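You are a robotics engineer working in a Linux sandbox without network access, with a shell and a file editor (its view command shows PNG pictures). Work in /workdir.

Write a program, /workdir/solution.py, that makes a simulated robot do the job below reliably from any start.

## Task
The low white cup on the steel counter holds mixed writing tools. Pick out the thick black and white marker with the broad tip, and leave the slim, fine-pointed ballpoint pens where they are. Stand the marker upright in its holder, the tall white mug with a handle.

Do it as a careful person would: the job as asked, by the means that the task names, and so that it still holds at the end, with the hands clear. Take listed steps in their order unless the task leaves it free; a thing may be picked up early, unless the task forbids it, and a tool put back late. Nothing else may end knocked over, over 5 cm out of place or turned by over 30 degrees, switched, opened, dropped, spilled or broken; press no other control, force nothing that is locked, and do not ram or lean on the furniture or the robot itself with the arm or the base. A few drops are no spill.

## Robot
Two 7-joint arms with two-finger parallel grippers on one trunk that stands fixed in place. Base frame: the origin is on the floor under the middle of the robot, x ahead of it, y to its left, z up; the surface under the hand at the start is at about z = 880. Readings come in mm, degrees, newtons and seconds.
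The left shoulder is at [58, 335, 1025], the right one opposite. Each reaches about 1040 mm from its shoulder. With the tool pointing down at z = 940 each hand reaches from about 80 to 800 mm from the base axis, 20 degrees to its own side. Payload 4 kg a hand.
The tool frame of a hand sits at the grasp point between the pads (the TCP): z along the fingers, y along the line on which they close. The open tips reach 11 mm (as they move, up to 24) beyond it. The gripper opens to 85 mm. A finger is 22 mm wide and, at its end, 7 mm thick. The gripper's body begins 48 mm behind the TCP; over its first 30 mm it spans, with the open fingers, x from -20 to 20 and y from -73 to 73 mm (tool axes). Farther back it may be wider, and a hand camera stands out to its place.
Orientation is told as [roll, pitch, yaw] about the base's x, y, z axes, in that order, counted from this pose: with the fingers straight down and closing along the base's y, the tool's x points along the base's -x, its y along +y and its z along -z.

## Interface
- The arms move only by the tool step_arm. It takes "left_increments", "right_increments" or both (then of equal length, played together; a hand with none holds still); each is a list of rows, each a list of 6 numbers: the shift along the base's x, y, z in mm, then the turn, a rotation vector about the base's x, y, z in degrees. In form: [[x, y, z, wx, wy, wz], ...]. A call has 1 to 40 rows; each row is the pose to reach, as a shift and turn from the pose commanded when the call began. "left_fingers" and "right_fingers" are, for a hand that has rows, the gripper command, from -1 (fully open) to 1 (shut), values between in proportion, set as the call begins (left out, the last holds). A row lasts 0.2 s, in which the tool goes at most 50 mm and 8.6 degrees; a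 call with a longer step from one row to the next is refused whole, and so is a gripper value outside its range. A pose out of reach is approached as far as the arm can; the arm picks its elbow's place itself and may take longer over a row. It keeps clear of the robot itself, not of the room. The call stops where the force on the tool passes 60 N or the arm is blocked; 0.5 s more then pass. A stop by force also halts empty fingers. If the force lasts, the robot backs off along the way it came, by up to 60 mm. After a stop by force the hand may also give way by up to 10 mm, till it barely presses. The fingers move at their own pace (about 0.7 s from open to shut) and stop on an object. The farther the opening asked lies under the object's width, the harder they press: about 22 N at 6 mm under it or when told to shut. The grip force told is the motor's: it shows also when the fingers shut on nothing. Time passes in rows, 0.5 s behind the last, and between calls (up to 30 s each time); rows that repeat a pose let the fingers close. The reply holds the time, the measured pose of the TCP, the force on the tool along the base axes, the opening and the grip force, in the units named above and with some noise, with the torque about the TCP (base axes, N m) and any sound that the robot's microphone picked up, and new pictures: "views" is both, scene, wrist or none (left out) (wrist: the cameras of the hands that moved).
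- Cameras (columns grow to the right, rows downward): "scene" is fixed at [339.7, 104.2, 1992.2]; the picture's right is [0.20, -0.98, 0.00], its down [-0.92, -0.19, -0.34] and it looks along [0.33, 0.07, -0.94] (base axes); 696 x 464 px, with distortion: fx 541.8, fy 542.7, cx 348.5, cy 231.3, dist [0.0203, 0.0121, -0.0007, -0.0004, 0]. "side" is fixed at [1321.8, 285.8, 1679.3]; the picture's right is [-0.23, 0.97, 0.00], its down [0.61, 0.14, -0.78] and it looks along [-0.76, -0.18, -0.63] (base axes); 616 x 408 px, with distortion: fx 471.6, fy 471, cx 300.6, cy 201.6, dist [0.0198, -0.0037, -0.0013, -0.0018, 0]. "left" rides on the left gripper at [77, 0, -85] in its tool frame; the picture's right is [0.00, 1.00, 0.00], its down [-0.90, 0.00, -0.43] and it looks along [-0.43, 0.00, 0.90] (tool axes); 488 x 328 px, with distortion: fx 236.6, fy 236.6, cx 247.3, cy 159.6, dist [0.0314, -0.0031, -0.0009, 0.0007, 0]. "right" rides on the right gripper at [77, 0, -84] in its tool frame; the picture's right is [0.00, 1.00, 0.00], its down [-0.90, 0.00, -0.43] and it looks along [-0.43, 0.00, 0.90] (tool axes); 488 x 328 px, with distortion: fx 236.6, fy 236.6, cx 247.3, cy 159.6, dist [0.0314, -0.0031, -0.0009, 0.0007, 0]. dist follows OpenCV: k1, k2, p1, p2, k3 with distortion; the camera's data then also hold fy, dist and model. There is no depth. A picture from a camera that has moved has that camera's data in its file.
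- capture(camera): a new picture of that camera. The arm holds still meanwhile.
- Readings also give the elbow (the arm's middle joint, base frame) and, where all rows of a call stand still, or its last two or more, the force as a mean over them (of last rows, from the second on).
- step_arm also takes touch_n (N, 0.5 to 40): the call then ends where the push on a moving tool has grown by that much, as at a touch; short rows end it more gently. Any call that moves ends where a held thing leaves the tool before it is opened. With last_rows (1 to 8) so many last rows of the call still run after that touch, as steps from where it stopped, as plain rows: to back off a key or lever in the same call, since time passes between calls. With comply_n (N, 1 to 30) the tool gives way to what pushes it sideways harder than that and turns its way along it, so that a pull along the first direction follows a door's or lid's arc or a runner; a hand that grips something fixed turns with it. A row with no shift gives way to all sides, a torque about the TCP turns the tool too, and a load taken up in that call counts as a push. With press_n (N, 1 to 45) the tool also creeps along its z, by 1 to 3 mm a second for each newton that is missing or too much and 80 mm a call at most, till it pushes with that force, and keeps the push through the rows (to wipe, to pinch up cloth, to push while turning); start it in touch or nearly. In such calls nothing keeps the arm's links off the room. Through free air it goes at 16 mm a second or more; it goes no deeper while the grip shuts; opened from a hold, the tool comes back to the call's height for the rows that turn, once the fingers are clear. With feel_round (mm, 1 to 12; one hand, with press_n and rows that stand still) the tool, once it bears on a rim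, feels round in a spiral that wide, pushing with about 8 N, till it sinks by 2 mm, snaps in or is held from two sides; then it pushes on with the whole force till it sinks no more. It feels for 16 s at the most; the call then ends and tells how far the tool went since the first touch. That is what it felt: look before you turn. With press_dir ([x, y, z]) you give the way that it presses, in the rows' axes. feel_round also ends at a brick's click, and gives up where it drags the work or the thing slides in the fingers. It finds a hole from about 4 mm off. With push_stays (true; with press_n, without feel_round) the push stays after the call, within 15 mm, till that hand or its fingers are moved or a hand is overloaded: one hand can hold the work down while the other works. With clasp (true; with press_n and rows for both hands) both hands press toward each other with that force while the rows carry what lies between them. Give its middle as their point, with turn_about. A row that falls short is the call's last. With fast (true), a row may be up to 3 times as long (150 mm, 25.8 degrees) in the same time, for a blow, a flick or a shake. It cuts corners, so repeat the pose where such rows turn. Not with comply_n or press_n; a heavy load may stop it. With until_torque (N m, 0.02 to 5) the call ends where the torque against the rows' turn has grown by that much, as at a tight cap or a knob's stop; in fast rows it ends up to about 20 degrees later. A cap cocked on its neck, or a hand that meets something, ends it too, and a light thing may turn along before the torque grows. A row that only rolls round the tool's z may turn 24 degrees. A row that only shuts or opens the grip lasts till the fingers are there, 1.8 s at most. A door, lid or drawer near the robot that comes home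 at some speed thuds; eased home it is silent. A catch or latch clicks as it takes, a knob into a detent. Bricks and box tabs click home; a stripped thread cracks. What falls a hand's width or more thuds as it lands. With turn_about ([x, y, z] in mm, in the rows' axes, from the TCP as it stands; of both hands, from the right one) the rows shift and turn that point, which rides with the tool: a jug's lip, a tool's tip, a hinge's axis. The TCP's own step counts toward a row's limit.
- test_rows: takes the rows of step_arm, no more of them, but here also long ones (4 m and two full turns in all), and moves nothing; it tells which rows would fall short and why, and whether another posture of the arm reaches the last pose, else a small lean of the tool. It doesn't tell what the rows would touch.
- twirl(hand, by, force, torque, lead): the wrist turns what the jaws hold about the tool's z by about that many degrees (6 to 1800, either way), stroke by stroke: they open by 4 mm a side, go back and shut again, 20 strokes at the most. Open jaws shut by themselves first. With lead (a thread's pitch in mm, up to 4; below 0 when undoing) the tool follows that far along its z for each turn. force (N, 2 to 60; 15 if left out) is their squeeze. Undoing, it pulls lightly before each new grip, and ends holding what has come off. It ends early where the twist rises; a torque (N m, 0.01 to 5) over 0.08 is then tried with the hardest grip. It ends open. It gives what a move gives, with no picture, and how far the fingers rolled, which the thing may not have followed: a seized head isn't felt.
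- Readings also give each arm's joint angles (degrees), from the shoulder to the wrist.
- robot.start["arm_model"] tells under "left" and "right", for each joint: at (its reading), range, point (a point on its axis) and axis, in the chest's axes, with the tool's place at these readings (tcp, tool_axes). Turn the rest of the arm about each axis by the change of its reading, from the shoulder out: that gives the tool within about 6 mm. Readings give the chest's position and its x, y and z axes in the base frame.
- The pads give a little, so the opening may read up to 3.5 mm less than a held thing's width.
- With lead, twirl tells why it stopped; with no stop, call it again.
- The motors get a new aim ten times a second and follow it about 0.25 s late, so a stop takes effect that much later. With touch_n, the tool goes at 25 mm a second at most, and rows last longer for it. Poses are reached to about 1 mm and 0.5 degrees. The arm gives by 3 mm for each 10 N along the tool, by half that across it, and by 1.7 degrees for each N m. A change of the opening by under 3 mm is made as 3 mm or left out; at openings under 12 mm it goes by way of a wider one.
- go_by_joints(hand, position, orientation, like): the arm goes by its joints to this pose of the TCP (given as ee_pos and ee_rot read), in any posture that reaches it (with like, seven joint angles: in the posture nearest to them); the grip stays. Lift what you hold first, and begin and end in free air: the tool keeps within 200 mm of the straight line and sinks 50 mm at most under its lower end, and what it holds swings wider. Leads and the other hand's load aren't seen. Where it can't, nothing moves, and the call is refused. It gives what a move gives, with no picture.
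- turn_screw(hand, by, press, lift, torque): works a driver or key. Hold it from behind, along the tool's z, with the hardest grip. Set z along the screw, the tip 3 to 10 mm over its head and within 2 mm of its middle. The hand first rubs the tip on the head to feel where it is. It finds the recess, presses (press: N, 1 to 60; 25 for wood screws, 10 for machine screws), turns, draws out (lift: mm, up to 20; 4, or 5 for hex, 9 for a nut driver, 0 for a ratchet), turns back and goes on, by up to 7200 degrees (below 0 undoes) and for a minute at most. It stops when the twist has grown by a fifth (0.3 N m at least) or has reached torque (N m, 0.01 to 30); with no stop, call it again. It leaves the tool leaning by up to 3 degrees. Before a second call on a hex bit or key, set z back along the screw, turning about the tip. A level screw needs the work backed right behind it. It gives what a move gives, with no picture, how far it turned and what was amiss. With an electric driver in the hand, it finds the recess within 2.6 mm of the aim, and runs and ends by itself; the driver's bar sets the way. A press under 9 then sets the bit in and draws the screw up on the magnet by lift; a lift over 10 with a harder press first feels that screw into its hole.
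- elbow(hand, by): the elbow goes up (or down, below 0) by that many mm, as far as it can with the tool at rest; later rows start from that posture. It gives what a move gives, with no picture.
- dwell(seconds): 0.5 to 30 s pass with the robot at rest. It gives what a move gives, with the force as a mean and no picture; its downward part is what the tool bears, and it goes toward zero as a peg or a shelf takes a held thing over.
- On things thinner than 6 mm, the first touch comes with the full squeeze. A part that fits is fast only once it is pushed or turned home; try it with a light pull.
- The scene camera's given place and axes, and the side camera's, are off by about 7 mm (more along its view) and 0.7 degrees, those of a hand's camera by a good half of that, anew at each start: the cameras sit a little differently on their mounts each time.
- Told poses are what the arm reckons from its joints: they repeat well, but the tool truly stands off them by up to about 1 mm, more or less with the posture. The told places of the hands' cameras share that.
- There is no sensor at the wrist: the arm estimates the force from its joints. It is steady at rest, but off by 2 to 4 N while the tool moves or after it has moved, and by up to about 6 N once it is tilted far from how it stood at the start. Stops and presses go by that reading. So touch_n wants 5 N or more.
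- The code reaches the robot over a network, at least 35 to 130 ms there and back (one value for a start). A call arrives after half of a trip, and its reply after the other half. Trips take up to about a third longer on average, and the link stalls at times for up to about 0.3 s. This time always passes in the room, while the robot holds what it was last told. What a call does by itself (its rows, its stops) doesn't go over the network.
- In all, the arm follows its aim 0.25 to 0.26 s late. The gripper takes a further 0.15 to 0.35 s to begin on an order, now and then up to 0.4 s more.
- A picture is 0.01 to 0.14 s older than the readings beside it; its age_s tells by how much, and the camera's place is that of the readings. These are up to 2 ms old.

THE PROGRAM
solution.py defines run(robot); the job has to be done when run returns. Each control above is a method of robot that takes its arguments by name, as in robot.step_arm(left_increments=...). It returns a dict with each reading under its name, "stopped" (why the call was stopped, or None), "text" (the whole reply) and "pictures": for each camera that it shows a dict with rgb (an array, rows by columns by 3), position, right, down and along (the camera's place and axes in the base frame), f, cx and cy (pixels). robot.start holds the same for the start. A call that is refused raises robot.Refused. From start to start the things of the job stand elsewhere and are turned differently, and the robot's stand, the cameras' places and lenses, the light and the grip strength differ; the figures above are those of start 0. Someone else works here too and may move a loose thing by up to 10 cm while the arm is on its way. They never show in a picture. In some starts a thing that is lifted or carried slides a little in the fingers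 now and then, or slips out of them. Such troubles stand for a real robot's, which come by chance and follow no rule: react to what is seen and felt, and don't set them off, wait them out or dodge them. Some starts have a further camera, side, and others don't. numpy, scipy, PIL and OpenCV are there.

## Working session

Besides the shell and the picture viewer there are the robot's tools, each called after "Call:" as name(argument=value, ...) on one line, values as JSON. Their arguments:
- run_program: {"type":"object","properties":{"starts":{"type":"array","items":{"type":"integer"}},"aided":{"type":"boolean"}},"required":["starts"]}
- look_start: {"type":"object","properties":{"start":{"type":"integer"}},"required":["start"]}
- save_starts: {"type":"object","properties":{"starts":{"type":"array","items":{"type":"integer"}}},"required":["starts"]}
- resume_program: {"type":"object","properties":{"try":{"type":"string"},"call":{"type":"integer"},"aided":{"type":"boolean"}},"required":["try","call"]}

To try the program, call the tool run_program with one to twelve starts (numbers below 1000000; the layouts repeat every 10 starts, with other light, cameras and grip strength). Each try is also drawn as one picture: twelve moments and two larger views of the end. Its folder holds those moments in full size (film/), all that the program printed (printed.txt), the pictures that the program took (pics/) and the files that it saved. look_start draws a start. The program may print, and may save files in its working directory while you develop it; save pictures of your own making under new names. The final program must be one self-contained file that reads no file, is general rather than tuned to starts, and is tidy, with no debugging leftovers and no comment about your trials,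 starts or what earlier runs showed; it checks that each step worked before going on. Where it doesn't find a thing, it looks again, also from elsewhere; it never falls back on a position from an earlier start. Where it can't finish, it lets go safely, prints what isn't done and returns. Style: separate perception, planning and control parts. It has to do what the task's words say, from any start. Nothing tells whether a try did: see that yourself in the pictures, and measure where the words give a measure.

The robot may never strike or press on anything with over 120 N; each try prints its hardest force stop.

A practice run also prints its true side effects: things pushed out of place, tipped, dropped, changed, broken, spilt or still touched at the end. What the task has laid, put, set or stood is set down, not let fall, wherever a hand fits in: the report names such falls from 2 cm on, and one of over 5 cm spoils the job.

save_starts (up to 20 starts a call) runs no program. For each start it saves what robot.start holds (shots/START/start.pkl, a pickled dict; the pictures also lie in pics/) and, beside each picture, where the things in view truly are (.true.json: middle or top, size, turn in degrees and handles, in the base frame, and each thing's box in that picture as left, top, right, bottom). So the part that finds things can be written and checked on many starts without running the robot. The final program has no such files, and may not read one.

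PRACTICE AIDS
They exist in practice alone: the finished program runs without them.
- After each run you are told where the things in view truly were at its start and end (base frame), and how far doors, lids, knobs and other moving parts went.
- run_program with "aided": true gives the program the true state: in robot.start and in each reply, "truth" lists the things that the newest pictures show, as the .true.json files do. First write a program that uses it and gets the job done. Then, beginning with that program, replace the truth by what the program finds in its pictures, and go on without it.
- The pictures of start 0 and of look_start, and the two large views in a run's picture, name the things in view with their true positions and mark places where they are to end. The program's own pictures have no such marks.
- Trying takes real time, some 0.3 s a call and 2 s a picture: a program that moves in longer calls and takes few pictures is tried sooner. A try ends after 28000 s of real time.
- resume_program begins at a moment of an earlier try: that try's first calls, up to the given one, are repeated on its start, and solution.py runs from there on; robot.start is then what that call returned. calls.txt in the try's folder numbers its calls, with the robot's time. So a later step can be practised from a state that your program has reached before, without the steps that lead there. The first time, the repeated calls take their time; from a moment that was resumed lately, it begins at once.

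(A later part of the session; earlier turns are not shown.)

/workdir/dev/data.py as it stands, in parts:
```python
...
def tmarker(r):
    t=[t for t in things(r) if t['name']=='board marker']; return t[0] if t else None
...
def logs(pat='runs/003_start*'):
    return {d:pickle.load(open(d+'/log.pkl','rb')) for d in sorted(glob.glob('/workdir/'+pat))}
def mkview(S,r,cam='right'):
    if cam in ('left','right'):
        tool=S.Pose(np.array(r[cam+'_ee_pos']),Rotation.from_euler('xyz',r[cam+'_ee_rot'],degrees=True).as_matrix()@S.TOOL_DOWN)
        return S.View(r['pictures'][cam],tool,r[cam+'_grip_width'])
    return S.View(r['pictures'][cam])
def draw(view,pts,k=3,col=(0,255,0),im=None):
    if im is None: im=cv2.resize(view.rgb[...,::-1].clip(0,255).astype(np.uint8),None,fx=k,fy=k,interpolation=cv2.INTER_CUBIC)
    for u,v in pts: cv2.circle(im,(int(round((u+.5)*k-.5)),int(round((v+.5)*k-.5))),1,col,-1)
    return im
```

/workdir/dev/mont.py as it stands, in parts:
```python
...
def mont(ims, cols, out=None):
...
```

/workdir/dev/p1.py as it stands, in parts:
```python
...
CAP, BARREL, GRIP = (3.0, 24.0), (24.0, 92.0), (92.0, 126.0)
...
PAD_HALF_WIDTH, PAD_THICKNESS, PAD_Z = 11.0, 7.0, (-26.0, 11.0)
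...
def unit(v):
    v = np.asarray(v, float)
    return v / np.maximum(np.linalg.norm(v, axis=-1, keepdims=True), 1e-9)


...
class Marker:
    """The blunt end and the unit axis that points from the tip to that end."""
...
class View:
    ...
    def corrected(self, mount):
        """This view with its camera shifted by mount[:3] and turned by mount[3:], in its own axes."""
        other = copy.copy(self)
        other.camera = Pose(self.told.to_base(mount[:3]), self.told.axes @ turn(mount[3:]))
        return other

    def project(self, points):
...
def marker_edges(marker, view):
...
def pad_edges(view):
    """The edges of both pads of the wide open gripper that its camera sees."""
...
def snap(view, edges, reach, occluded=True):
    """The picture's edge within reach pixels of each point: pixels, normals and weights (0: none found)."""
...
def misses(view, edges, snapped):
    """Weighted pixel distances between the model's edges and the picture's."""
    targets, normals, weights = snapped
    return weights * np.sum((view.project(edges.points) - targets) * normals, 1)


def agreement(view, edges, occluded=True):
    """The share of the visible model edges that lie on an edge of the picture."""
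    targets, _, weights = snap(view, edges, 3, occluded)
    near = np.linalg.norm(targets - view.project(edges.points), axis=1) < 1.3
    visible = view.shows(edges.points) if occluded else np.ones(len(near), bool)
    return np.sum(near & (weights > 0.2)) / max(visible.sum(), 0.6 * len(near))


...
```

View /workdir/dev/m_a.png

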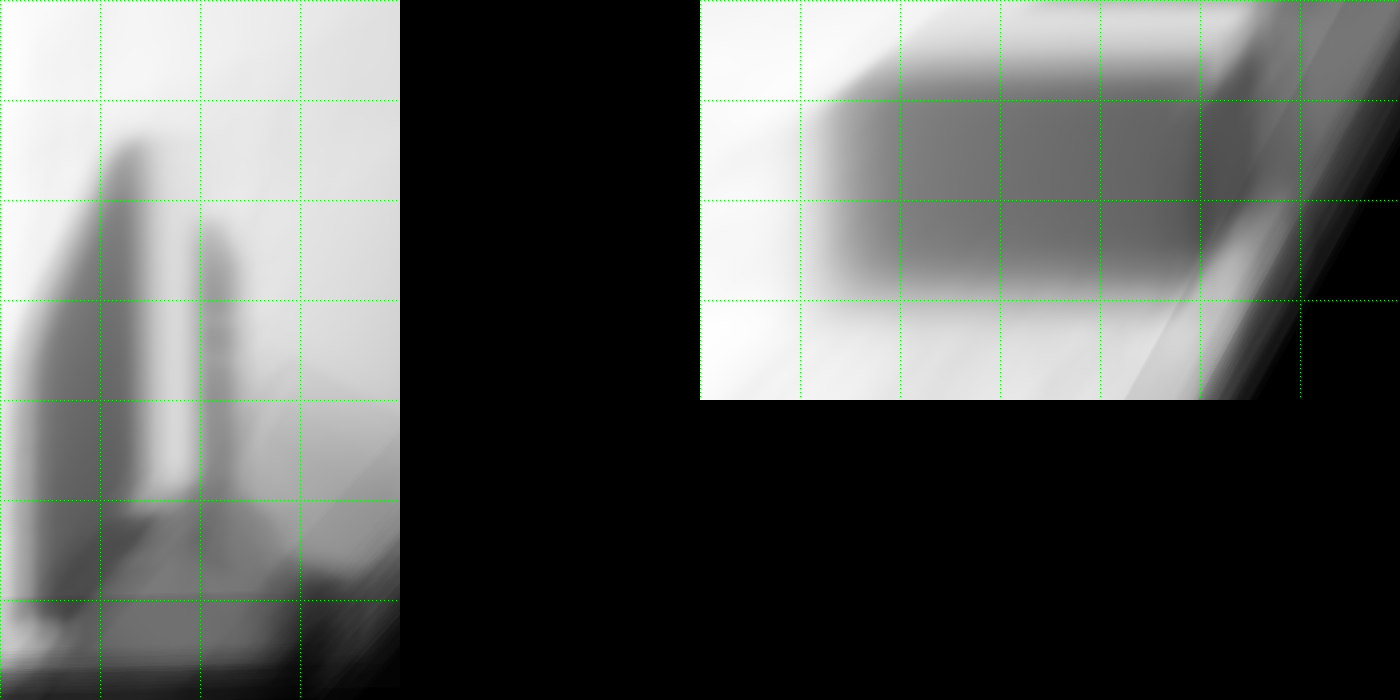

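```bash
cd /workdir; ls; ls dev runs; cat dev/p1.py
```

```text
dev
pics
runs
shots
solution.py
start0
dev:
cam.py
data.py
fitgeo.py
kin.py
m_a.png
m_b.png
mont.py
p1.py
t.py

runs:
002_start2
003_start0
003_start1
003_start10
003_start11
003_start12
003_start3
003_start4
003_start5
003_start6
003_start7
003_start8
003_start9
import copy
import itertools
from dataclasses import dataclass

import cv2
import numpy as np
from scipy.optimize import least_squares
from scipy.spatial.transform import Rotation

# Lengths are in mm and angles in degrees; places are in the base frame unless told otherwise.
UP = np.array([0.0, 0.0, 1.0])
TOOL_DOWN = np.diag([-1.0, 1.0, -1.0])
COUNTER_Z = 880.0
WORK_AREA = np.array([[330.0, -620.0], [1050.0, 560.0]])

# The marker, by distance from its blunt end: black cap, white barrel, black grip, tip.
MARKER_LENGTH = 140.0
CAP, BARREL, GRIP = (3.0, 24.0), (24.0, 92.0), (92.0, 126.0)
CAP_RADIUS, BARREL_RADIUS, GRIP_RADIUS = 8.5, 7.8, 8.3

# A pad of the wide open gripper, in the tool frame.
PAD_HALF_WIDTH, PAD_THICKNESS, PAD_Z = 11.0, 7.0, (-26.0, 11.0)
PAD_GAP = 0.0


def unit(v):
    v = np.asarray(v, float)
    return v / np.maximum(np.linalg.norm(v, axis=-1, keepdims=True), 1e-9)


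def across(v, axis):
    """The direction of v without its part along a unit axis."""
    return unit(v - np.sum(v * axis, -1, keepdims=True) * axis)


def turn(degrees):
    return Rotation.from_rotvec(degrees, degrees=True).as_matrix()


def angle_between(a, b):
    return np.degrees(np.arccos(np.clip(np.sum(unit(a) * unit(b), -1), -1, 1)))


@dataclass
class Pose:
    """A place and a rotation matrix whose columns are the tool's axes."""
    at: np.ndarray
    axes: np.ndarray

    def shifted(self, by):
        return Pose(self.at + by, self.axes)

    def to_base(self, points):
        return self.at + points @ self.axes.T

    def to_tool(self, points):
        return (points - self.at) @ self.axes


@dataclass
class Marker:
    """The blunt end and the unit axis that points from the tip to that end."""
    end: np.ndarray
    axis: np.ndarray

    def point(self, s):
        return self.end - np.multiply.outer(s, self.axis)

    def changed(self, by):
        """Shifted by by[:3] and swung about its middle by the two angles by[3:]."""
        first = across(np.eye(3)[np.argmin(np.abs(self.axis))], self.axis)
        axis = unit(self.axis + np.radians(by[3]) * first + np.radians(by[4]) * np.cross(self.axis, first))
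        return Marker(self.point(MARKER_LENGTH / 2) + by[:3] + axis * MARKER_LENGTH / 2, axis)

    def reversed(self):
        """The same barrel with cap and grip exchanged."""
        return Marker(self.point(sum(BARREL)), -self.axis)


def sample(image, uv):
    """Bilinear values of a one-channel image at pixels uv (..., 2); NaN outside it."""
    flat = np.nan_to_num(uv.reshape(-1, 2), nan=-9.0).astype(np.float32)
    padded = np.pad(flat, ((0, -len(flat) % 1024), (0, 0))).reshape(-1, 1024, 2)
    values = cv2.remap(image, padded, None, cv2.INTER_LINEAR, borderValue=float("nan"))
    return values.ravel()[:len(flat)].reshape(uv.shape[:-1])


class View:
    """A picture with its camera. A hand's picture also knows the tool's pose and opening."""

    def __init__(self, picture, tool=None, opening=None):
        self.tool, self.opening = tool, opening
        self.told = Pose(np.array(picture["position"], float),
                         np.array([picture[k] for k in ("right", "down", "along")], float).T)
        self.camera = self.told
        self.focal = np.array([picture["f"], picture.get("fy", picture["f"])], float)
        self.centre = np.array([picture["cx"], picture["cy"]], float)
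        self.dist = np.array(picture.get("dist", np.zeros(5)), float)
        self.tolerance = 25.0 if tool is None else 8.0
        self.rgb = cv2.GaussianBlur(np.asarray(picture["rgb"], np.float32), (0, 0), 0.7)
        self.grey = self.rgb.mean(2)
        self.light = np.log(self.rgb.max(2) + 10)
        self.free = np.ones(self.grey.shape, np.float32)
        if tool is not None:
            self._mask_fingers()

    def _mask_fingers(self):
        half, tip = self.opening / 2, finger_tip(self.opening)
        for side in (-1, 1):
            outline = [(x, side * y, z) for x, y, z in itertools.chain(
                itertools.product((-13, 14), (half - 3, half + 14), (tip + 4, tip - 38)),
                itertools.product((-19, 20), (half + 1, half + 25), (tip - 36,)))]
            arm = list(itertools.product((-19, 20), (side * (half + 1), side * (half + 25)), (tip - 36,)))
            arm += list(itertools.product((-19, 20), (side * 15, side * 73), (-55,)))
            for part in (outline, arm):
                hull = cv2.convexHull(self.project(self.tool.to_base(np.array(part, float))).astype(np.int32))
                cv2.fillConvexPoly(self.free, hull, 0.0)

    def corrected(self, mount):
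        """This view with its camera shifted by mount[:3] and turned by mount[3:], in its own axes."""
        other = copy.copy(self)
        other.camera = Pose(self.told.to_base(mount[:3]), self.told.axes @ turn(mount[3:]))
        return other

    def project(self, points):
        local = self.camera.to_tool(points)
        depth = np.maximum(local[..., 2:], 1.0)
        x, y = np.moveaxis(np.clip(local[..., :2] / depth, -2.5, 2.5), -1, 0)
        k1, k2, p1, p2, k3 = self.dist
        r2 = np.minimum(x * x + y * y, 2.0)
        gain = 1 + r2 * (k1 + r2 * (k2 + r2 * k3))
        bent = np.stack([x * gain + 2 * p1 * x * y + p2 * (r2 + 2 * x * x),
                         y * gain + p1 * (r2 + 2 * y * y) + 2 * p2 * x * y], -1)
        return self.centre + self.focal * bent

    def rays(self, uv):
        plain = ((np.asarray(uv, float) - self.centre) / self.focal).reshape(-1, 1, 2)
        plain = cv2.undistortPoints(plain, np.eye(3), self.dist).reshape(-1, 2)
        return unit(np.c_[plain, np.ones(len(plain))] @ self.camera.axes.T)

    def on_level(self, uv, z):
        """Where the rays through pixels meet the level plane at height z."""
        rays = self.rays(uv)
        return self.camera.at + rays * ((z - self.camera.at[2]) / np.minimum(rays[:, 2:], -1e-3))

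    def shows(self, points):
        return sample(self.free, self.project(points)) > 0.5

    def pixels_per_mm(self, points):
        return self.focal[0] / np.maximum(self.camera.to_tool(points)[..., 2], 30.0)


def finger_tip(opening):
    """How far the finger tips reach beyond the TCP."""
    return 24.0 - 13.0 * (opening / 85.0) ** 2.5


# ----- edges of known shapes -----

@dataclass
class Edges:
    """Points on an outline, each with its tangent and the side that is brighter (polarity 0: either)."""
    points: np.ndarray
    tangents: np.ndarray
    bright: np.ndarray
    polarity: np.ndarray

    @staticmethod
    def of(pieces):
        """Joins pieces of (points, tangent, bright side, polarity)."""
        columns = [[np.broadcast_to(part, piece[0].shape) for part in piece[:3]] for piece in pieces]
        polarity = np.concatenate([np.full(len(piece[0]), piece[3]) for piece in pieces])
        return Edges(*(np.concatenate(column) for column in zip(*columns)), polarity)

    def in_picture(self, view):
        """Pixels, and unit normals toward the bright side."""
        uv = view.project(self.points)
        normals = unit(view.project(self.points + self.tangents) - uv)[:, ::-1] * [1, -1]
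        facing = np.sum(normals * (view.project(self.points + self.bright) - uv), 1, keepdims=True)
        return uv, np.where(facing < 0, -normals, normals)


def marker_edges(marker, view):
    toward = across(view.camera.at - marker.end, marker.axis)
    sideways = np.cross(marker.axis, toward)
    pieces = []
    for (start, stop), radius, polarity in ((CAP, CAP_RADIUS, 1), (BARREL, BARREL_RADIUS, 0), (GRIP, GRIP_RADIUS, 1)):
        middles = marker.point(np.linspace(start + 3, stop - 3, 7))
        pieces += [(middles + radius * out, marker.axis, out, polarity) for out in (sideways, -sideways)]
    phi = np.radians(np.linspace(-45, 45, 5))[:, None]
    out, around = np.cos(phi) * toward + np.sin(phi) * sideways, np.cos(phi) * sideways - np.sin(phi) * toward
    for s, radius, white in ((CAP[1], CAP_RADIUS, -1), (GRIP[0], GRIP_RADIUS, 1), (GRIP[1], GRIP_RADIUS, -1)):
        pieces.append((marker.point(s) + radius * out, around, white * marker.axis, 1))
    return Edges.of(pieces)


def pad_edges(view):
    """The edges of both pads of the wide open gripper that its camera sees."""
    x, (rear, tip) = PAD_HALF_WIDTH, PAD_Z
    pieces = []
    for side in (-1, 1):
        inner, outer = side * (view.opening / 2 + PAD_GAP), side * (view.opening / 2 + PAD_GAP + PAD_THICKNESS)
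        lines = (((x, inner, rear), (x, inner, tip), 8), ((-x, inner, rear), (-x, inner, tip), 8),
                 ((x, outer, rear), (x, outer, tip), 6), ((-x, inner, tip), (x, inner, tip), 5),
                 ((x, inner, tip), (x, outer, tip), 4), ((x, inner, rear), (x, outer, rear), 3))
        for a, b, count in lines:
            a, b = view.tool.to_base(np.array([a, b], float))
            pieces.append((a + np.linspace(0.18, 0.82, count)[:, None] * (b - a), unit(b - a), UP, 0))
    return Edges.of(pieces)


def snap(view, edges, reach, occluded=True):
    """The picture's edge within reach pixels of each point: pixels, normals and weights (0: none found)."""
    uv, normals = edges.in_picture(view)
    steps = np.arange(-reach - 1, reach + 1.01, 0.5)
    lines = uv[:, None] + steps[:, None] * normals[:, None]
    beside = normals[:, None, ::-1] * [1, -1]
    profile = sum(sample(view.grey, lines + k * beside) for k in (-1, 0, 1)) / 3
    slope = np.nan_to_num(profile[:, 2:] - profile[:, :-2])
    slope = np.where(edges.polarity[:, None] == 0, np.abs(slope), slope)
    steps = steps[1:-1]
    peaked = (slope[:, 1:-1] >= slope[:, :-2]) & (slope[:, 1:-1] > slope[:, 2:])
    liked = np.where(peaked, slope[:, 1:-1], 0) * np.exp(-0.7 * (steps[1:-1] / reach) ** 2)
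    best, rows = liked.argmax(1) + 1, np.arange(len(uv))
    before, peak, after = (slope[rows, best + k] for k in (-1, 0, 1))
    offset = steps[best] + 0.25 * np.clip((after - before) / np.maximum(2 * peak - before - after, 1e-6), -1, 1)
    weights = np.clip((liked.max(1) - 1.5) / 6, 0, 1)
    if occluded:
        weights *= view.shows(edges.points)
    return uv + offset[:, None] * normals, normals, weights


def misses(view, edges, snapped):
    """Weighted pixel distances between the model's edges and the picture's."""
    targets, normals, weights = snapped
    return weights * np.sum((view.project(edges.points) - targets) * normals, 1)


def agreement(view, edges, occluded=True):
    """The share of the visible model edges that lie on an edge of the picture."""
    targets, _, weights = snap(view, edges, 3, occluded)
    near = np.linalg.norm(targets - view.project(edges.points), axis=1) < 1.3
    visible = view.shows(edges.points) if occluded else np.ones(len(near), bool)
    return np.sum(near & (weights > 0.2)) / max(visible.sum(), 0.6 * len(near))


MOUNT_SPREAD = np.array([3.0, 3.0, 3.0, 0.35, 0.35, 0.35])


def coarse_mount(views):
    """The camera's sideways shift that best lays the pads' outline on the pictures."""
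    shifts = np.array(list(itertools.product(np.arange(-10, 10.1, 0.5), repeat=2)))
    score = np.zeros(len(shifts))
    for view in views:
        edges = pad_edges(view)
        _, normals = edges.in_picture(view)
        uv = view.project(edges.points - (shifts @ view.camera.axes[:, :2].T)[:, None])
        step = np.abs(sample(view.light, uv + 1.5 * normals) - sample(view.light, uv - 1.5 * normals))
        score += np.minimum(np.nan_to_num(step), 0.3).sum(1)
    return np.r_[shifts[score.argmax()], np.zeros(4)]


def fit_mount(views):
    """How a hand's camera truly sits, from its pictures of the wide open fingers."""
    mount = coarse_mount(views)
    edges = [pad_edges(view) for view in views]
    for reach in (5, 3, 2):
        snapped = [snap(view.corrected(mount), e, reach, occluded=False) for view, e in zip(views, edges)]

        def residuals(m):
            parts = [misses(view.corrected(m), e, s) for view, e, s in zip(views, edges, snapped)]
            return np.concatenate(parts + [0.7 * m / MOUNT_SPREAD])

        mount = least_squares(residuals, mount, loss="soft_l1", f_scale=0.5).x
    return mount


def fit_marker(views, marker):
    """Lays the marker's outline on the edges in several pictures."""
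    for reach_mm in (7, 5, 3, 2):
        snapped = [snap(view, marker_edges(marker, view), max(2, round(reach_mm * view.pixels_per_mm(marker.end))))
                   for view in views]

        def residuals(by):
            moved = marker.changed(by)
            parts = [misses(view, marker_edges(moved, view), s) for view, s in zip(views, snapped)]
            return np.concatenate(parts + [0.02 * by])

        marker = marker.changed(least_squares(residuals, np.zeros(5), loss="soft_l1", f_scale=0.5).x)
    return marker
```

```bash
cd /workdir; cat solution.py; cat dev/data.py dev/cam.py dev/mont.py; cat dev/t.py; cat dev/fitgeo.py
```

```text
import numpy as np, pickle
from scipy.spatial.transform import Rotation as Rot
DOWN=np.diag([-1.,1.,-1.]); UP=np.array([0,0,1.])
def unit(v): v=np.asarray(v,float); return v/np.linalg.norm(v)
def frame(z,xh):
    z=unit(z); y=unit(np.cross(z,xh)); return np.stack([np.cross(y,z),y,z],1)
LOG=[]
class H:
    def __init__(s,robot,hand): s.r=robot; s.h=hand; s.last=robot.start
    def pose(s): return np.array(s.last[s.h+'_ee_pos']), Rot.from_euler('xyz',s.last[s.h+'_ee_rot'],degrees=True).as_matrix()@DOWN
    def move(s,p,R,v=35,w=8,tag='',views='wrist',via=None,**kw):
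        p0,R0=s.pose(); d=p-p0; rv=Rot.from_matrix(R@R0.T).as_rotvec(degrees=True)
        n=int(max(1,np.ceil(np.linalg.norm(d)/v),np.ceil(np.linalg.norm(rv)/w)))
        rows=[list(np.r_[d,rv]*(k+1)/n) for k in range(n)]
        rows+=[rows[-1]]*1
        s.last=s.r.step_arm(**{s.h+'_increments':rows},views=views,**kw); s.last['tag']=tag; LOG.append(s.last)
        q,Q=s.pose()
        T=s.last.get('truth',[]); T=T if isinstance(T,list) else T['things']
        out=''
        for t in T:
            if t['name']=='board marker':
                K['mk']=t; out+=f" mk {t['centre']} yaw {t['yaw']} tilt {t['tilt']} z {t['foot_top_z']} inhand {(Q.T@(t['centre']-q)).round()}"
            if t['name']=='mug' and 'top' in t: K['mug']=np.array(t['top']); out+=f" mug {t['top']}"
        print(tag,s.last['clock'],'err',round(np.linalg.norm(q-p)),(s.last['stopped'] or '')[:70],s.last[s.h+'_grip_width'],s.last[s.h+'_grip_force'],out,[l for l in s.last['text'].split('\n') if 'sound' in l or 'hear' in l])
K={}
def run(robot):
    try: go(robot)
    finally: pickle.dump([robot.start]+LOG,open('log.pkl','wb'))
def go(robot):
    T=robot.start['truth']; T=T if isinstance(T,list) else T['things']
    K['mk']=[t for t in T if t['name']=='board marker'][0]; K['mug']=np.array([t for t in T if t['name']=='mug' and 'top' in t][0]['top'])
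    print(K)
    l=H(robot,'left'); l.move(np.array([450,430,1180.]),Rot.from_euler('z',-10,degrees=True).as_matrix()@DOWN,tag='park',views='none')
    h=H(robot,'right'); p,R=h.pose()
    h.move(np.array([480,-200,1160.]),Rot.from_euler('z',-90,degrees=True).as_matrix()@DOWN,tag='half',views='none')
    Rs=frame([1,0,-1.2],[1,0,0])
    h.move(np.array([650,-150,1180.]),Rs,tag='survey')
    c=np.array(K['mk']['centre'])
    h.move(np.r_[c[:2]-[90,30],1080],Rs,tag='look1')
    c=np.array(K['mk']['centre'])
    h.move(np.r_[c[:2]-[60,110],1060],frame([1,.7,-1.4],[1,.7,0]),tag='look2')
    def grasp():
        mk=K['mk']; yaw=np.radians(mk['yaw']); el=np.radians(33); a=np.array([np.cos(yaw)*np.cos(el),np.sin(yaw)*np.cos(el),np.sin(el)])
        c=np.array(mk['centre'])
        side=unit(np.array([-1,0,.6])-a*(a@[-1,0,.6]))
        z=-(a*np.cos(al)+side*np.sin(al)); return c+a*(70-28),frame(z,a),a,z
    al=np.radians(40)
    g,Rg,a,z=grasp(); h.move(g-z*70,Rg,tag='pre')
    g,Rg,a,z=grasp(); h.move(g-z*70,Rg,tag='pre',views='none',right_fingers=0.0)
    h.move(g,Rg,v=15,tag='at')
    h.move(g,Rg,tag='shut',right_fingers=1.0)
    h.move(g+a*30+UP*20,Rg,v=8,tag='lift1')
    h.move(g+a*60+UP*110,Rg,v=15,tag='lift2')
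    f=unit([1,.15,0]); Rp=frame(f*np.sin(al)-UP*np.cos(al),UP)
    h.move(np.r_[(K['mug'][:2]+g[:2])/2,1130],Rp,v=25,w=6,tag='mid')
    h.move(np.r_[K['mug'][:2]-f[:2]*70,1130],Rp,v=25,w=6,tag='near')
    h.move(np.r_[K['mug'][:2],1130],Rp,v=25,w=6,tag='over')
    mug=K['mug']
    h.move(np.r_[mug[:2]-f[:2]*5,1050],Rp,v=5,tag='in',touch_n=5)
    h.move(np.r_[mug[:2]-f[:2]*5,992],Rp,v=3,tag='down',touch_n=5)
    p,_=h.pose()
    h.move(p,Rp,tag='open',views='none',right_fingers=0.3)
    h.move(p+UP*60-f*20,Rp,v=10,tag='up',views='none')
    h.move(p+UP*120-f*100,Rp,v=20,tag='away')
import pickle, glob, numpy as np, cv2, sys
from scipy.spatial.transform import Rotation
def things(r):
    T=r.get('truth',[]); return T if isinstance(T,list) else T['things']
def tmarker(r):
    t=[t for t in things(r) if t['name']=='board marker']; return t[0] if t else None
def tmug(r):
    t=[t for t in things(r) if t['name']=='mug' and 'top' in t]; return np.array(t[0]['top']) if t else None
def logs(pat='runs/003_start*'):
    return {d:pickle.load(open(d+'/log.pkl','rb')) for d in sorted(glob.glob('/workdir/'+pat))}
def mkview(S,r,cam='right'):
    if cam in ('left','right'):
        tool=S.Pose(np.array(r[cam+'_ee_pos']),Rotation.from_euler('xyz',r[cam+'_ee_rot'],degrees=True).as_matrix()@S.TOOL_DOWN)
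        return S.View(r['pictures'][cam],tool,r[cam+'_grip_width'])
    return S.View(r['pictures'][cam])
def draw(view,pts,k=3,col=(0,255,0),im=None):
    if im is None: im=cv2.resize(view.rgb[...,::-1].clip(0,255).astype(np.uint8),None,fx=k,fy=k,interpolation=cv2.INTER_CUBIC)
    for u,v in pts: cv2.circle(im,(int(round((u+.5)*k-.5)),int(round((v+.5)*k-.5))),1,col,-1)
    return im
import numpy as np, cv2, pickle, json, glob
def proj(p, X):
    X=np.asarray(X,float)-np.asarray(p['position'])
    z=X@np.asarray(p['along']); x=X@np.asarray(p['right'])/z; y=X@np.asarray(p['down'])/z
    k1,k2,p1,p2,k3=p['dist']; r=x*x+y*y; g=1+k1*r+k2*r*r+k3*r**3
    return np.stack([p['cx']+p['f']*(x*g+2*p1*x*y+p2*(r+2*x*x)), p['cy']+p['fy']*(y*g+p1*(r+2*y*y)+2*p2*x*y)],-1)
def ray(p, uv):
    K=np.array([[p['f'],0,p['cx']],[0,p['fy'],p['cy']],[0,0,1]])
    n=cv2.undistortPoints(np.asarray(uv,float).reshape(-1,1,2),K,np.asarray(p['dist'],float)).reshape(-1,2)
    d=n[:,:1]*np.asarray(p['right'])+n[:,1:]*np.asarray(p['down'])+np.asarray(p['along'])
    return d/np.linalg.norm(d,axis=1,keepdims=True)
def start(s): return pickle.load(open(f'/workdir/shots/{s}/start.pkl','rb'))
def truth(s):
    T={}
    for f in glob.glob(f'/workdir/shots/{s}/pics/*.true.json'):
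        for t in json.load(open(f))['things']:
            T[t['name']+('_top' if 'top' in t else '')]=t
    return T
import cv2, numpy as np, sys
def mont(ims, cols, out=None):
    h=max(i.shape[0] for i in ims); w=max(i.shape[1] for i in ims)
    rows=(len(ims)+cols-1)//cols
    M=np.zeros((rows*h,cols*w,3),np.uint8)
    for k,i in enumerate(ims):
        r,c=divmod(k,cols); M[r*h:r*h+i.shape[0],c*w:c*w+i.shape[1]]=i
    if out: cv2.imwrite(out,M)
    return M
import sys; sys.path.insert(0,'/workdir/dev')
import p1 as S
from data import *; from mont import *
from scipy.optimize import least_squares
np.set_printoptions(precision=2,suppress=True,linewidth=150)
S.CAP=(3,24);S.BARREL=(24,91);S.GRIP=(91,126);S.CAP_RADIUS,S.BARREL_RADIUS,S.GRIP_RADIUS=8.5,7.7,8.4
y,e=np.radians([-103.3,28]); a=np.array([np.cos(y)*np.cos(e),np.sin(y)*np.cos(e),np.sin(e)])
acc=[0,0];M=[]
for d,L in logs().items():
    V=[mkview(S,r) for r in L if r.get('tag') in('survey','look1','look2')]
    mk=S.Marker(np.array(tmarker(L[0])['centre'])+70*a,a); m=np.zeros(6)
    for reach in (9,6,4,2):
        E=[S.marker_edges(mk,v.corrected(m)) for v in V]; sn=[S.snap(v.corrected(m),e,reach) for v,e in zip(V,E)]
        m=least_squares(lambda m:np.concatenate([S.misses(v.corrected(m),e,s) for v,e,s in zip(V,E,sn)]+[2*m/S.MOUNT_SPREAD]),m,loss='soft_l1',f_scale=.5).x
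    print(m,[round(S.agreement(v.corrected(m),e),2) for v,e in zip(V,E)]); M.append(m)
    for v in V:
        v=v.corrected(m)
        Z,Y=np.mgrid[20:-50:-.1,30:70:.1]; X2,Z2=np.mgrid[20:-20:-.1,20:-50:-.1]
        for s in (-1,1):
            acc[0]=acc[0]+np.nan_to_num(S.sample(v.light,v.project(v.tool.to_base(np.stack([11+0*Y,s*Y,Z],-1)))),nan=3)
            acc[1]=acc[1]+np.nan_to_num(S.sample(v.light,v.project(v.tool.to_base(np.stack([X2,s*42.55+0*X2,Z2],-1)))),nan=3)
print(np.mean(M,0),np.std(M,0))
ims=[]
for A in acc:
    A=cv2.cvtColor(cv2.normalize(A,None,0,255,cv2.NORM_MINMAX).astype(np.uint8),cv2.COLOR_GRAY2BGR); A[::100,::4]=(0,255,0); A[::4,::100]=(0,255,0); ims.append(A)
mont(ims,2,'/workdir/dev/m_a.png')
import sys; sys.path.insert(0,'/workdir/dev')
import p1 as S
from data import *; from mont import *
from scipy.optimize import least_squares
np.set_printoptions(precision=2,suppress=True,linewidth=150)
R=[]
for d,L in logs().items():
    V=[mkview(S,r) for r in L if r.get('tag') in('survey','look1','look2')]
    R.append((V,np.array(tmarker(L[0])['centre'])))
def setg(g):
    S.PAD_HALF_WIDTH,S.PAD_THICKNESS,S.PAD_Z,S.PAD_GAP=g[0],g[1],(g[2],g[3]),g[4]
    S.CAP=(3,g[5]);S.BARREL=(g[5],g[6]);S.GRIP=(g[6],g[7]);S.CAP_RADIUS,S.BARREL_RADIUS,S.GRIP_RADIUS=g[8:11]
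def mk(g,c):
    y,e=np.radians(g[11:13]); a=np.array([np.cos(y)*np.cos(e),np.sin(y)*np.cos(e),np.sin(e)]); 
    n=S.unit(np.cross(a,S.UP)); return S.Marker(c+70*a+g[13]*n+g[14]*np.cross(n,a),a)
g=np.array([11,7,-26,11,0,24,92,126,8.5,7.8,8.3,-103,27,0,0.]); g0=g.copy()
sg=np.array([.3,1,3,1,1,9,9,9,2,2,2,3,5,2,2])
M=np.array([S.fit_mount(V) for V,c in R]); print(M)
for reach in (6,4,2,2):
    setg(g)
    sn=[[(S.snap(v.corrected(m),S.pad_edges(v),reach,False),S.snap(v.corrected(m),S.marker_edges(mk(g,c),v.corrected(m)),reach)) for v in V] for (V,c),m in zip(R,M)]
    def res(x):
        g=x[:15]; setg(g); out=[(g-g0)/sg]
        for (V,c),m,s in zip(R,x[15:].reshape(-1,6),sn):
            o=[]
            for v,(a,b) in zip(V,s):
                v=v.corrected(m); o+=[S.misses(v,S.pad_edges(v),a),S.misses(v,S.marker_edges(mk(g,c),v),b)]
            out+=o+[m/S.MOUNT_SPREAD]
        return np.concatenate(out)
    r=least_squares(res,np.r_[g,M.ravel()],loss='soft_l1',f_scale=.5,max_nfev=8); g=r.x[:15]; M=r.x[15:].reshape(-1,6); print(g,r.cost)
print(M, M.mean(0), M.std(0))
setg(g)
ims=[]
for (V,c),m in list(zip(R,M))[:2]:
    v=V[1].corrected(m); im=draw(v,v.project(S.pad_edges(v).points),2); im[cv2.resize(v.free,None,fx=2,fy=2)<.5,0]+=40; ims.append(draw(v,v.project(S.marker_edges(mk(g,c),v).points),2,im=im))
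mont(ims,2,'/workdir/dev/m_a.png')
```

```bash
cd /workdir/dev; python - <<'E'
s=open('p1.py').read()
s=s.replace("CAP, BARREL, GRIP = (3.0, 24.0), (24.0, 92.0), (92.0, 126.0)","CAP, BARREL, GRIP = (3.0, 24.0), (24.0, 91.0), (91.0, 126.0)").replace("8.5, 7.8, 8.3","8.5, 7.7, 8.4")
s=s.replace("PAD_HALF_WIDTH, PAD_THICKNESS, PAD_Z = 11.0, 7.0, (-26.0, 11.0)\nPAD_GAP = 0.0","PAD_HALF_WIDTH, PAD_Z = 11.0, (-30.5, 6.5)\nPAD_FACE, PAD_METAL, PAD_BACK = 0.0, 1.8, 7.2")
old=s[s.index("        inner, outer = side"):s.index("        for a, b, count in lines")]
new='''        face, metal, back = side * (view.opening / 2 + np.array([PAD_FACE, PAD_METAL, PAD_BACK]))
        lines = (((x, metal, rear), (x, metal, tip), 8), ((-x, face, rear), (-x, face, tip), 8),
                 ((x, back, rear), (x, back, tip), 6), ((-x, face, tip), (x, face, tip), 5),
                 ((x, metal, tip), (x, back, tip), 4), ((x, metal, rear), (x, back, rear), 3))
'''
s=s.replace(old,new)
open('p1.py','w').write(s)
E
cat > fitgeo.py <<'E'
import sys; sys.path.insert(0,'/workdir/dev')
import p1 as S
from data import *; from mont import *
from scipy.optimize import least_squares
np.set_printoptions(precision=2,suppress=True,linewidth=150)
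R=[]
for d,L in logs().items():
    V=[mkview(S,r) for r in L if r.get('tag') in('survey','look1','look2')]
    R.append((V,np.array(tmarker(L[0])['centre'])))
def setg(g):
    S.PAD_HALF_WIDTH,S.PAD_BACK,S.PAD_Z,S.PAD_FACE,S.PAD_METAL=g[0],g[1],(g[2],g[3]),g[4],g[15]
    S.CAP=(3,g[5]);S.BARREL=(g[5],g[6]);S.GRIP=(g[6],g[7]);S.CAP_RADIUS,S.BARREL_RADIUS,S.GRIP_RADIUS=g[8:11]
def mk(g,c):
    y,e=np.radians(g[11:13]); a=np.array([np.cos(y)*np.cos(e),np.sin(y)*np.cos(e),np.sin(e)]); 
    n=S.unit(np.cross(a,S.UP)); return S.Marker(c+70*a+g[13]*n+g[14]*np.cross(n,a),a)
g=np.array([11,7.2,-30.5,6.5,0,24,91,126,8.5,7.7,8.4,-103.3,28,0,0.,1.8]); g0=g.copy(); N=len(g)
sg=np.array([.3,1,3,3,1,9,9,9,2,2,2,3,5,2,2,1])
M=[]
for V,c in R:
    m=np.zeros(6); k=mk(g,c)
    for reach in (9,6,4,2):
        E=[S.marker_edges(k,v.corrected(m)) for v in V]; sn=[S.snap(v.corrected(m),e,reach) for v,e in zip(V,E)]
        m=least_squares(lambda m:np.concatenate([S.misses(v.corrected(m),e,s) for v,e,s in zip(V,E,sn)]+[2*m/S.MOUNT_SPREAD]),m,loss='soft_l1',f_scale=.5).x
    M.append(m)
M=np.array(M); M0=M.copy()
for reach in (5,3,2,2):
    setg(g)
    sn=[[(S.snap(v.corrected(m),S.pad_edges(v),reach,False),S.snap(v.corrected(m),S.marker_edges(mk(g,c),v.corrected(m)),min(reach,3))) for v in V] for (V,c),m in zip(R,M)]
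    def res(x):
        g=x[:N]; setg(g); out=[(g-g0)/sg]
        for (V,c),m,s in zip(R,x[N:].reshape(-1,6),sn):
            o=[]
            for v,(a,b) in zip(V,s):
                v=v.corrected(m); o+=[S.misses(v,S.pad_edges(v),a),S.misses(v,S.marker_edges(mk(g,c),v),b)]
            out+=o+[m/S.MOUNT_SPREAD]
        return np.concatenate(out)
    r=least_squares(res,np.r_[g,M.ravel()],loss='soft_l1',f_scale=.5,max_nfev=8); g=r.x[:N]; M=r.x[N:].reshape(-1,6); print(g,r.cost)
print(np.c_[M,M-M0], M.mean(0), M.std(0))
setg(g)
import pickle; pickle.dump((g,M),open('geo.pkl','wb'))
ims=[]
for (V,c),m in list(zip(R,M))[:2]:
    print([S.agreement(v.corrected(m),S.pad_edges(v),False) for v in V])
    v=V[1].corrected(m); im=draw(v,v.project(S.pad_edges(v).points),2); im[cv2.resize(v.free,None,fx=2,fy=2)<.5,0]+=40; ims.append(draw(v,v.project(S.marker_edges(mk(g,c),v).points),2,im=im))
mont(ims,2,'/workdir/dev/m_a.png')
E
time python fitgeo.py
```

```text
[   9.91    8.22  -29.72    7.72   -0.     23.58   90.89  124.71    8.62    7.61    8.56 -103.73   27.49   -1.21   -0.43    2.81] 1066.4157332957056
[   9.91    8.65  -30.71    7.42    0.36   22.71   89.24  122.23    8.6     7.58    8.33 -103.63   26.78   -1.03    2.08    3.25] 615.2087109490178
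[   9.89    8.65  -31.12    7.36    0.34   22.73   89.38  122.15    8.59    7.56    8.01 -103.61   26.52   -0.99    2.25    3.25] 425.5260922403635
[   9.87    8.71  -31.23    7.47    0.36   22.71   89.35  122.04    8.58    7.56    7.94 -103.59   26.45   -0.97    2.42    3.3 ] 399.5912614599538
[[  1.26   1.4   -6.41  -0.04   0.36  -0.07   0.84   0.41  -4.12   0.25   0.14  -0.05]
 [ -2.53   1.27  -0.22   0.16   0.43  -0.26   1.46   1.6   -0.85   0.64  -0.1   -0.19]
 [ -1.93   2.87  -0.93   0.05   0.27   0.25   0.36   0.9   -1.75   0.42   0.1   -0.03]
 [ -4.56  -1.75   7.97   0.15   0.11  -0.1   -0.21   0.98  -0.9    0.51   0.09  -0.05]
 [ -1.29  -1.92 -11.34  -0.1    0.16   0.65   0.46  -1.26  -2.2   -0.05   0.06   0.17]
 [ -2.75   2.     3.58  -0.16   0.46   0.    -0.     1.76   1.18   0.73   0.06  -0.17]
 [ -2.72  -3.56  -8.61  -0.28  -0.07  -0.03   0.83  -1.02  -3.01  -0.03   0.04   0.08]
 [  1.28  -1.41  -3.42  -0.07   0.56  -0.09   0.01   1.24  -1.96   0.52   0.13  -0.1 ]
 [  1.13   4.28  -6.52   0.17   0.38  -0.27   1.07   2.24  -3.02   0.7    0.1   -0.18]
 [ -5.45   2.26   0.58  -0.2    0.35  -0.5    1.46   1.87  -0.2    0.7   -0.13  -0.19]
 [ -0.19  -2.01   1.22   0.09   0.01  -0.01   2.22  -0.34   1.01   0.21  -0.35  -0.01]
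 [  0.31   3.93   0.11  -0.06   0.32  -0.7   -0.86  -1.33  -0.26  -0.     0.53  -0.69]] [-1.45  0.61 -2.   -0.03  0.28 -0.09] [2.17 2.51 5.24 0.14 0.18 0.33]
[np.float64(0.9264705882352942), np.float64(0.9117647058823529), np.float64(0.9264705882352942)]
[np.float64(0.8382352941176471), np.float64(0.9411764705882353), np.float64(0.9411764705882353)]
real	0m38.764s
user	0m40.920s
sys	0m0.336s
```

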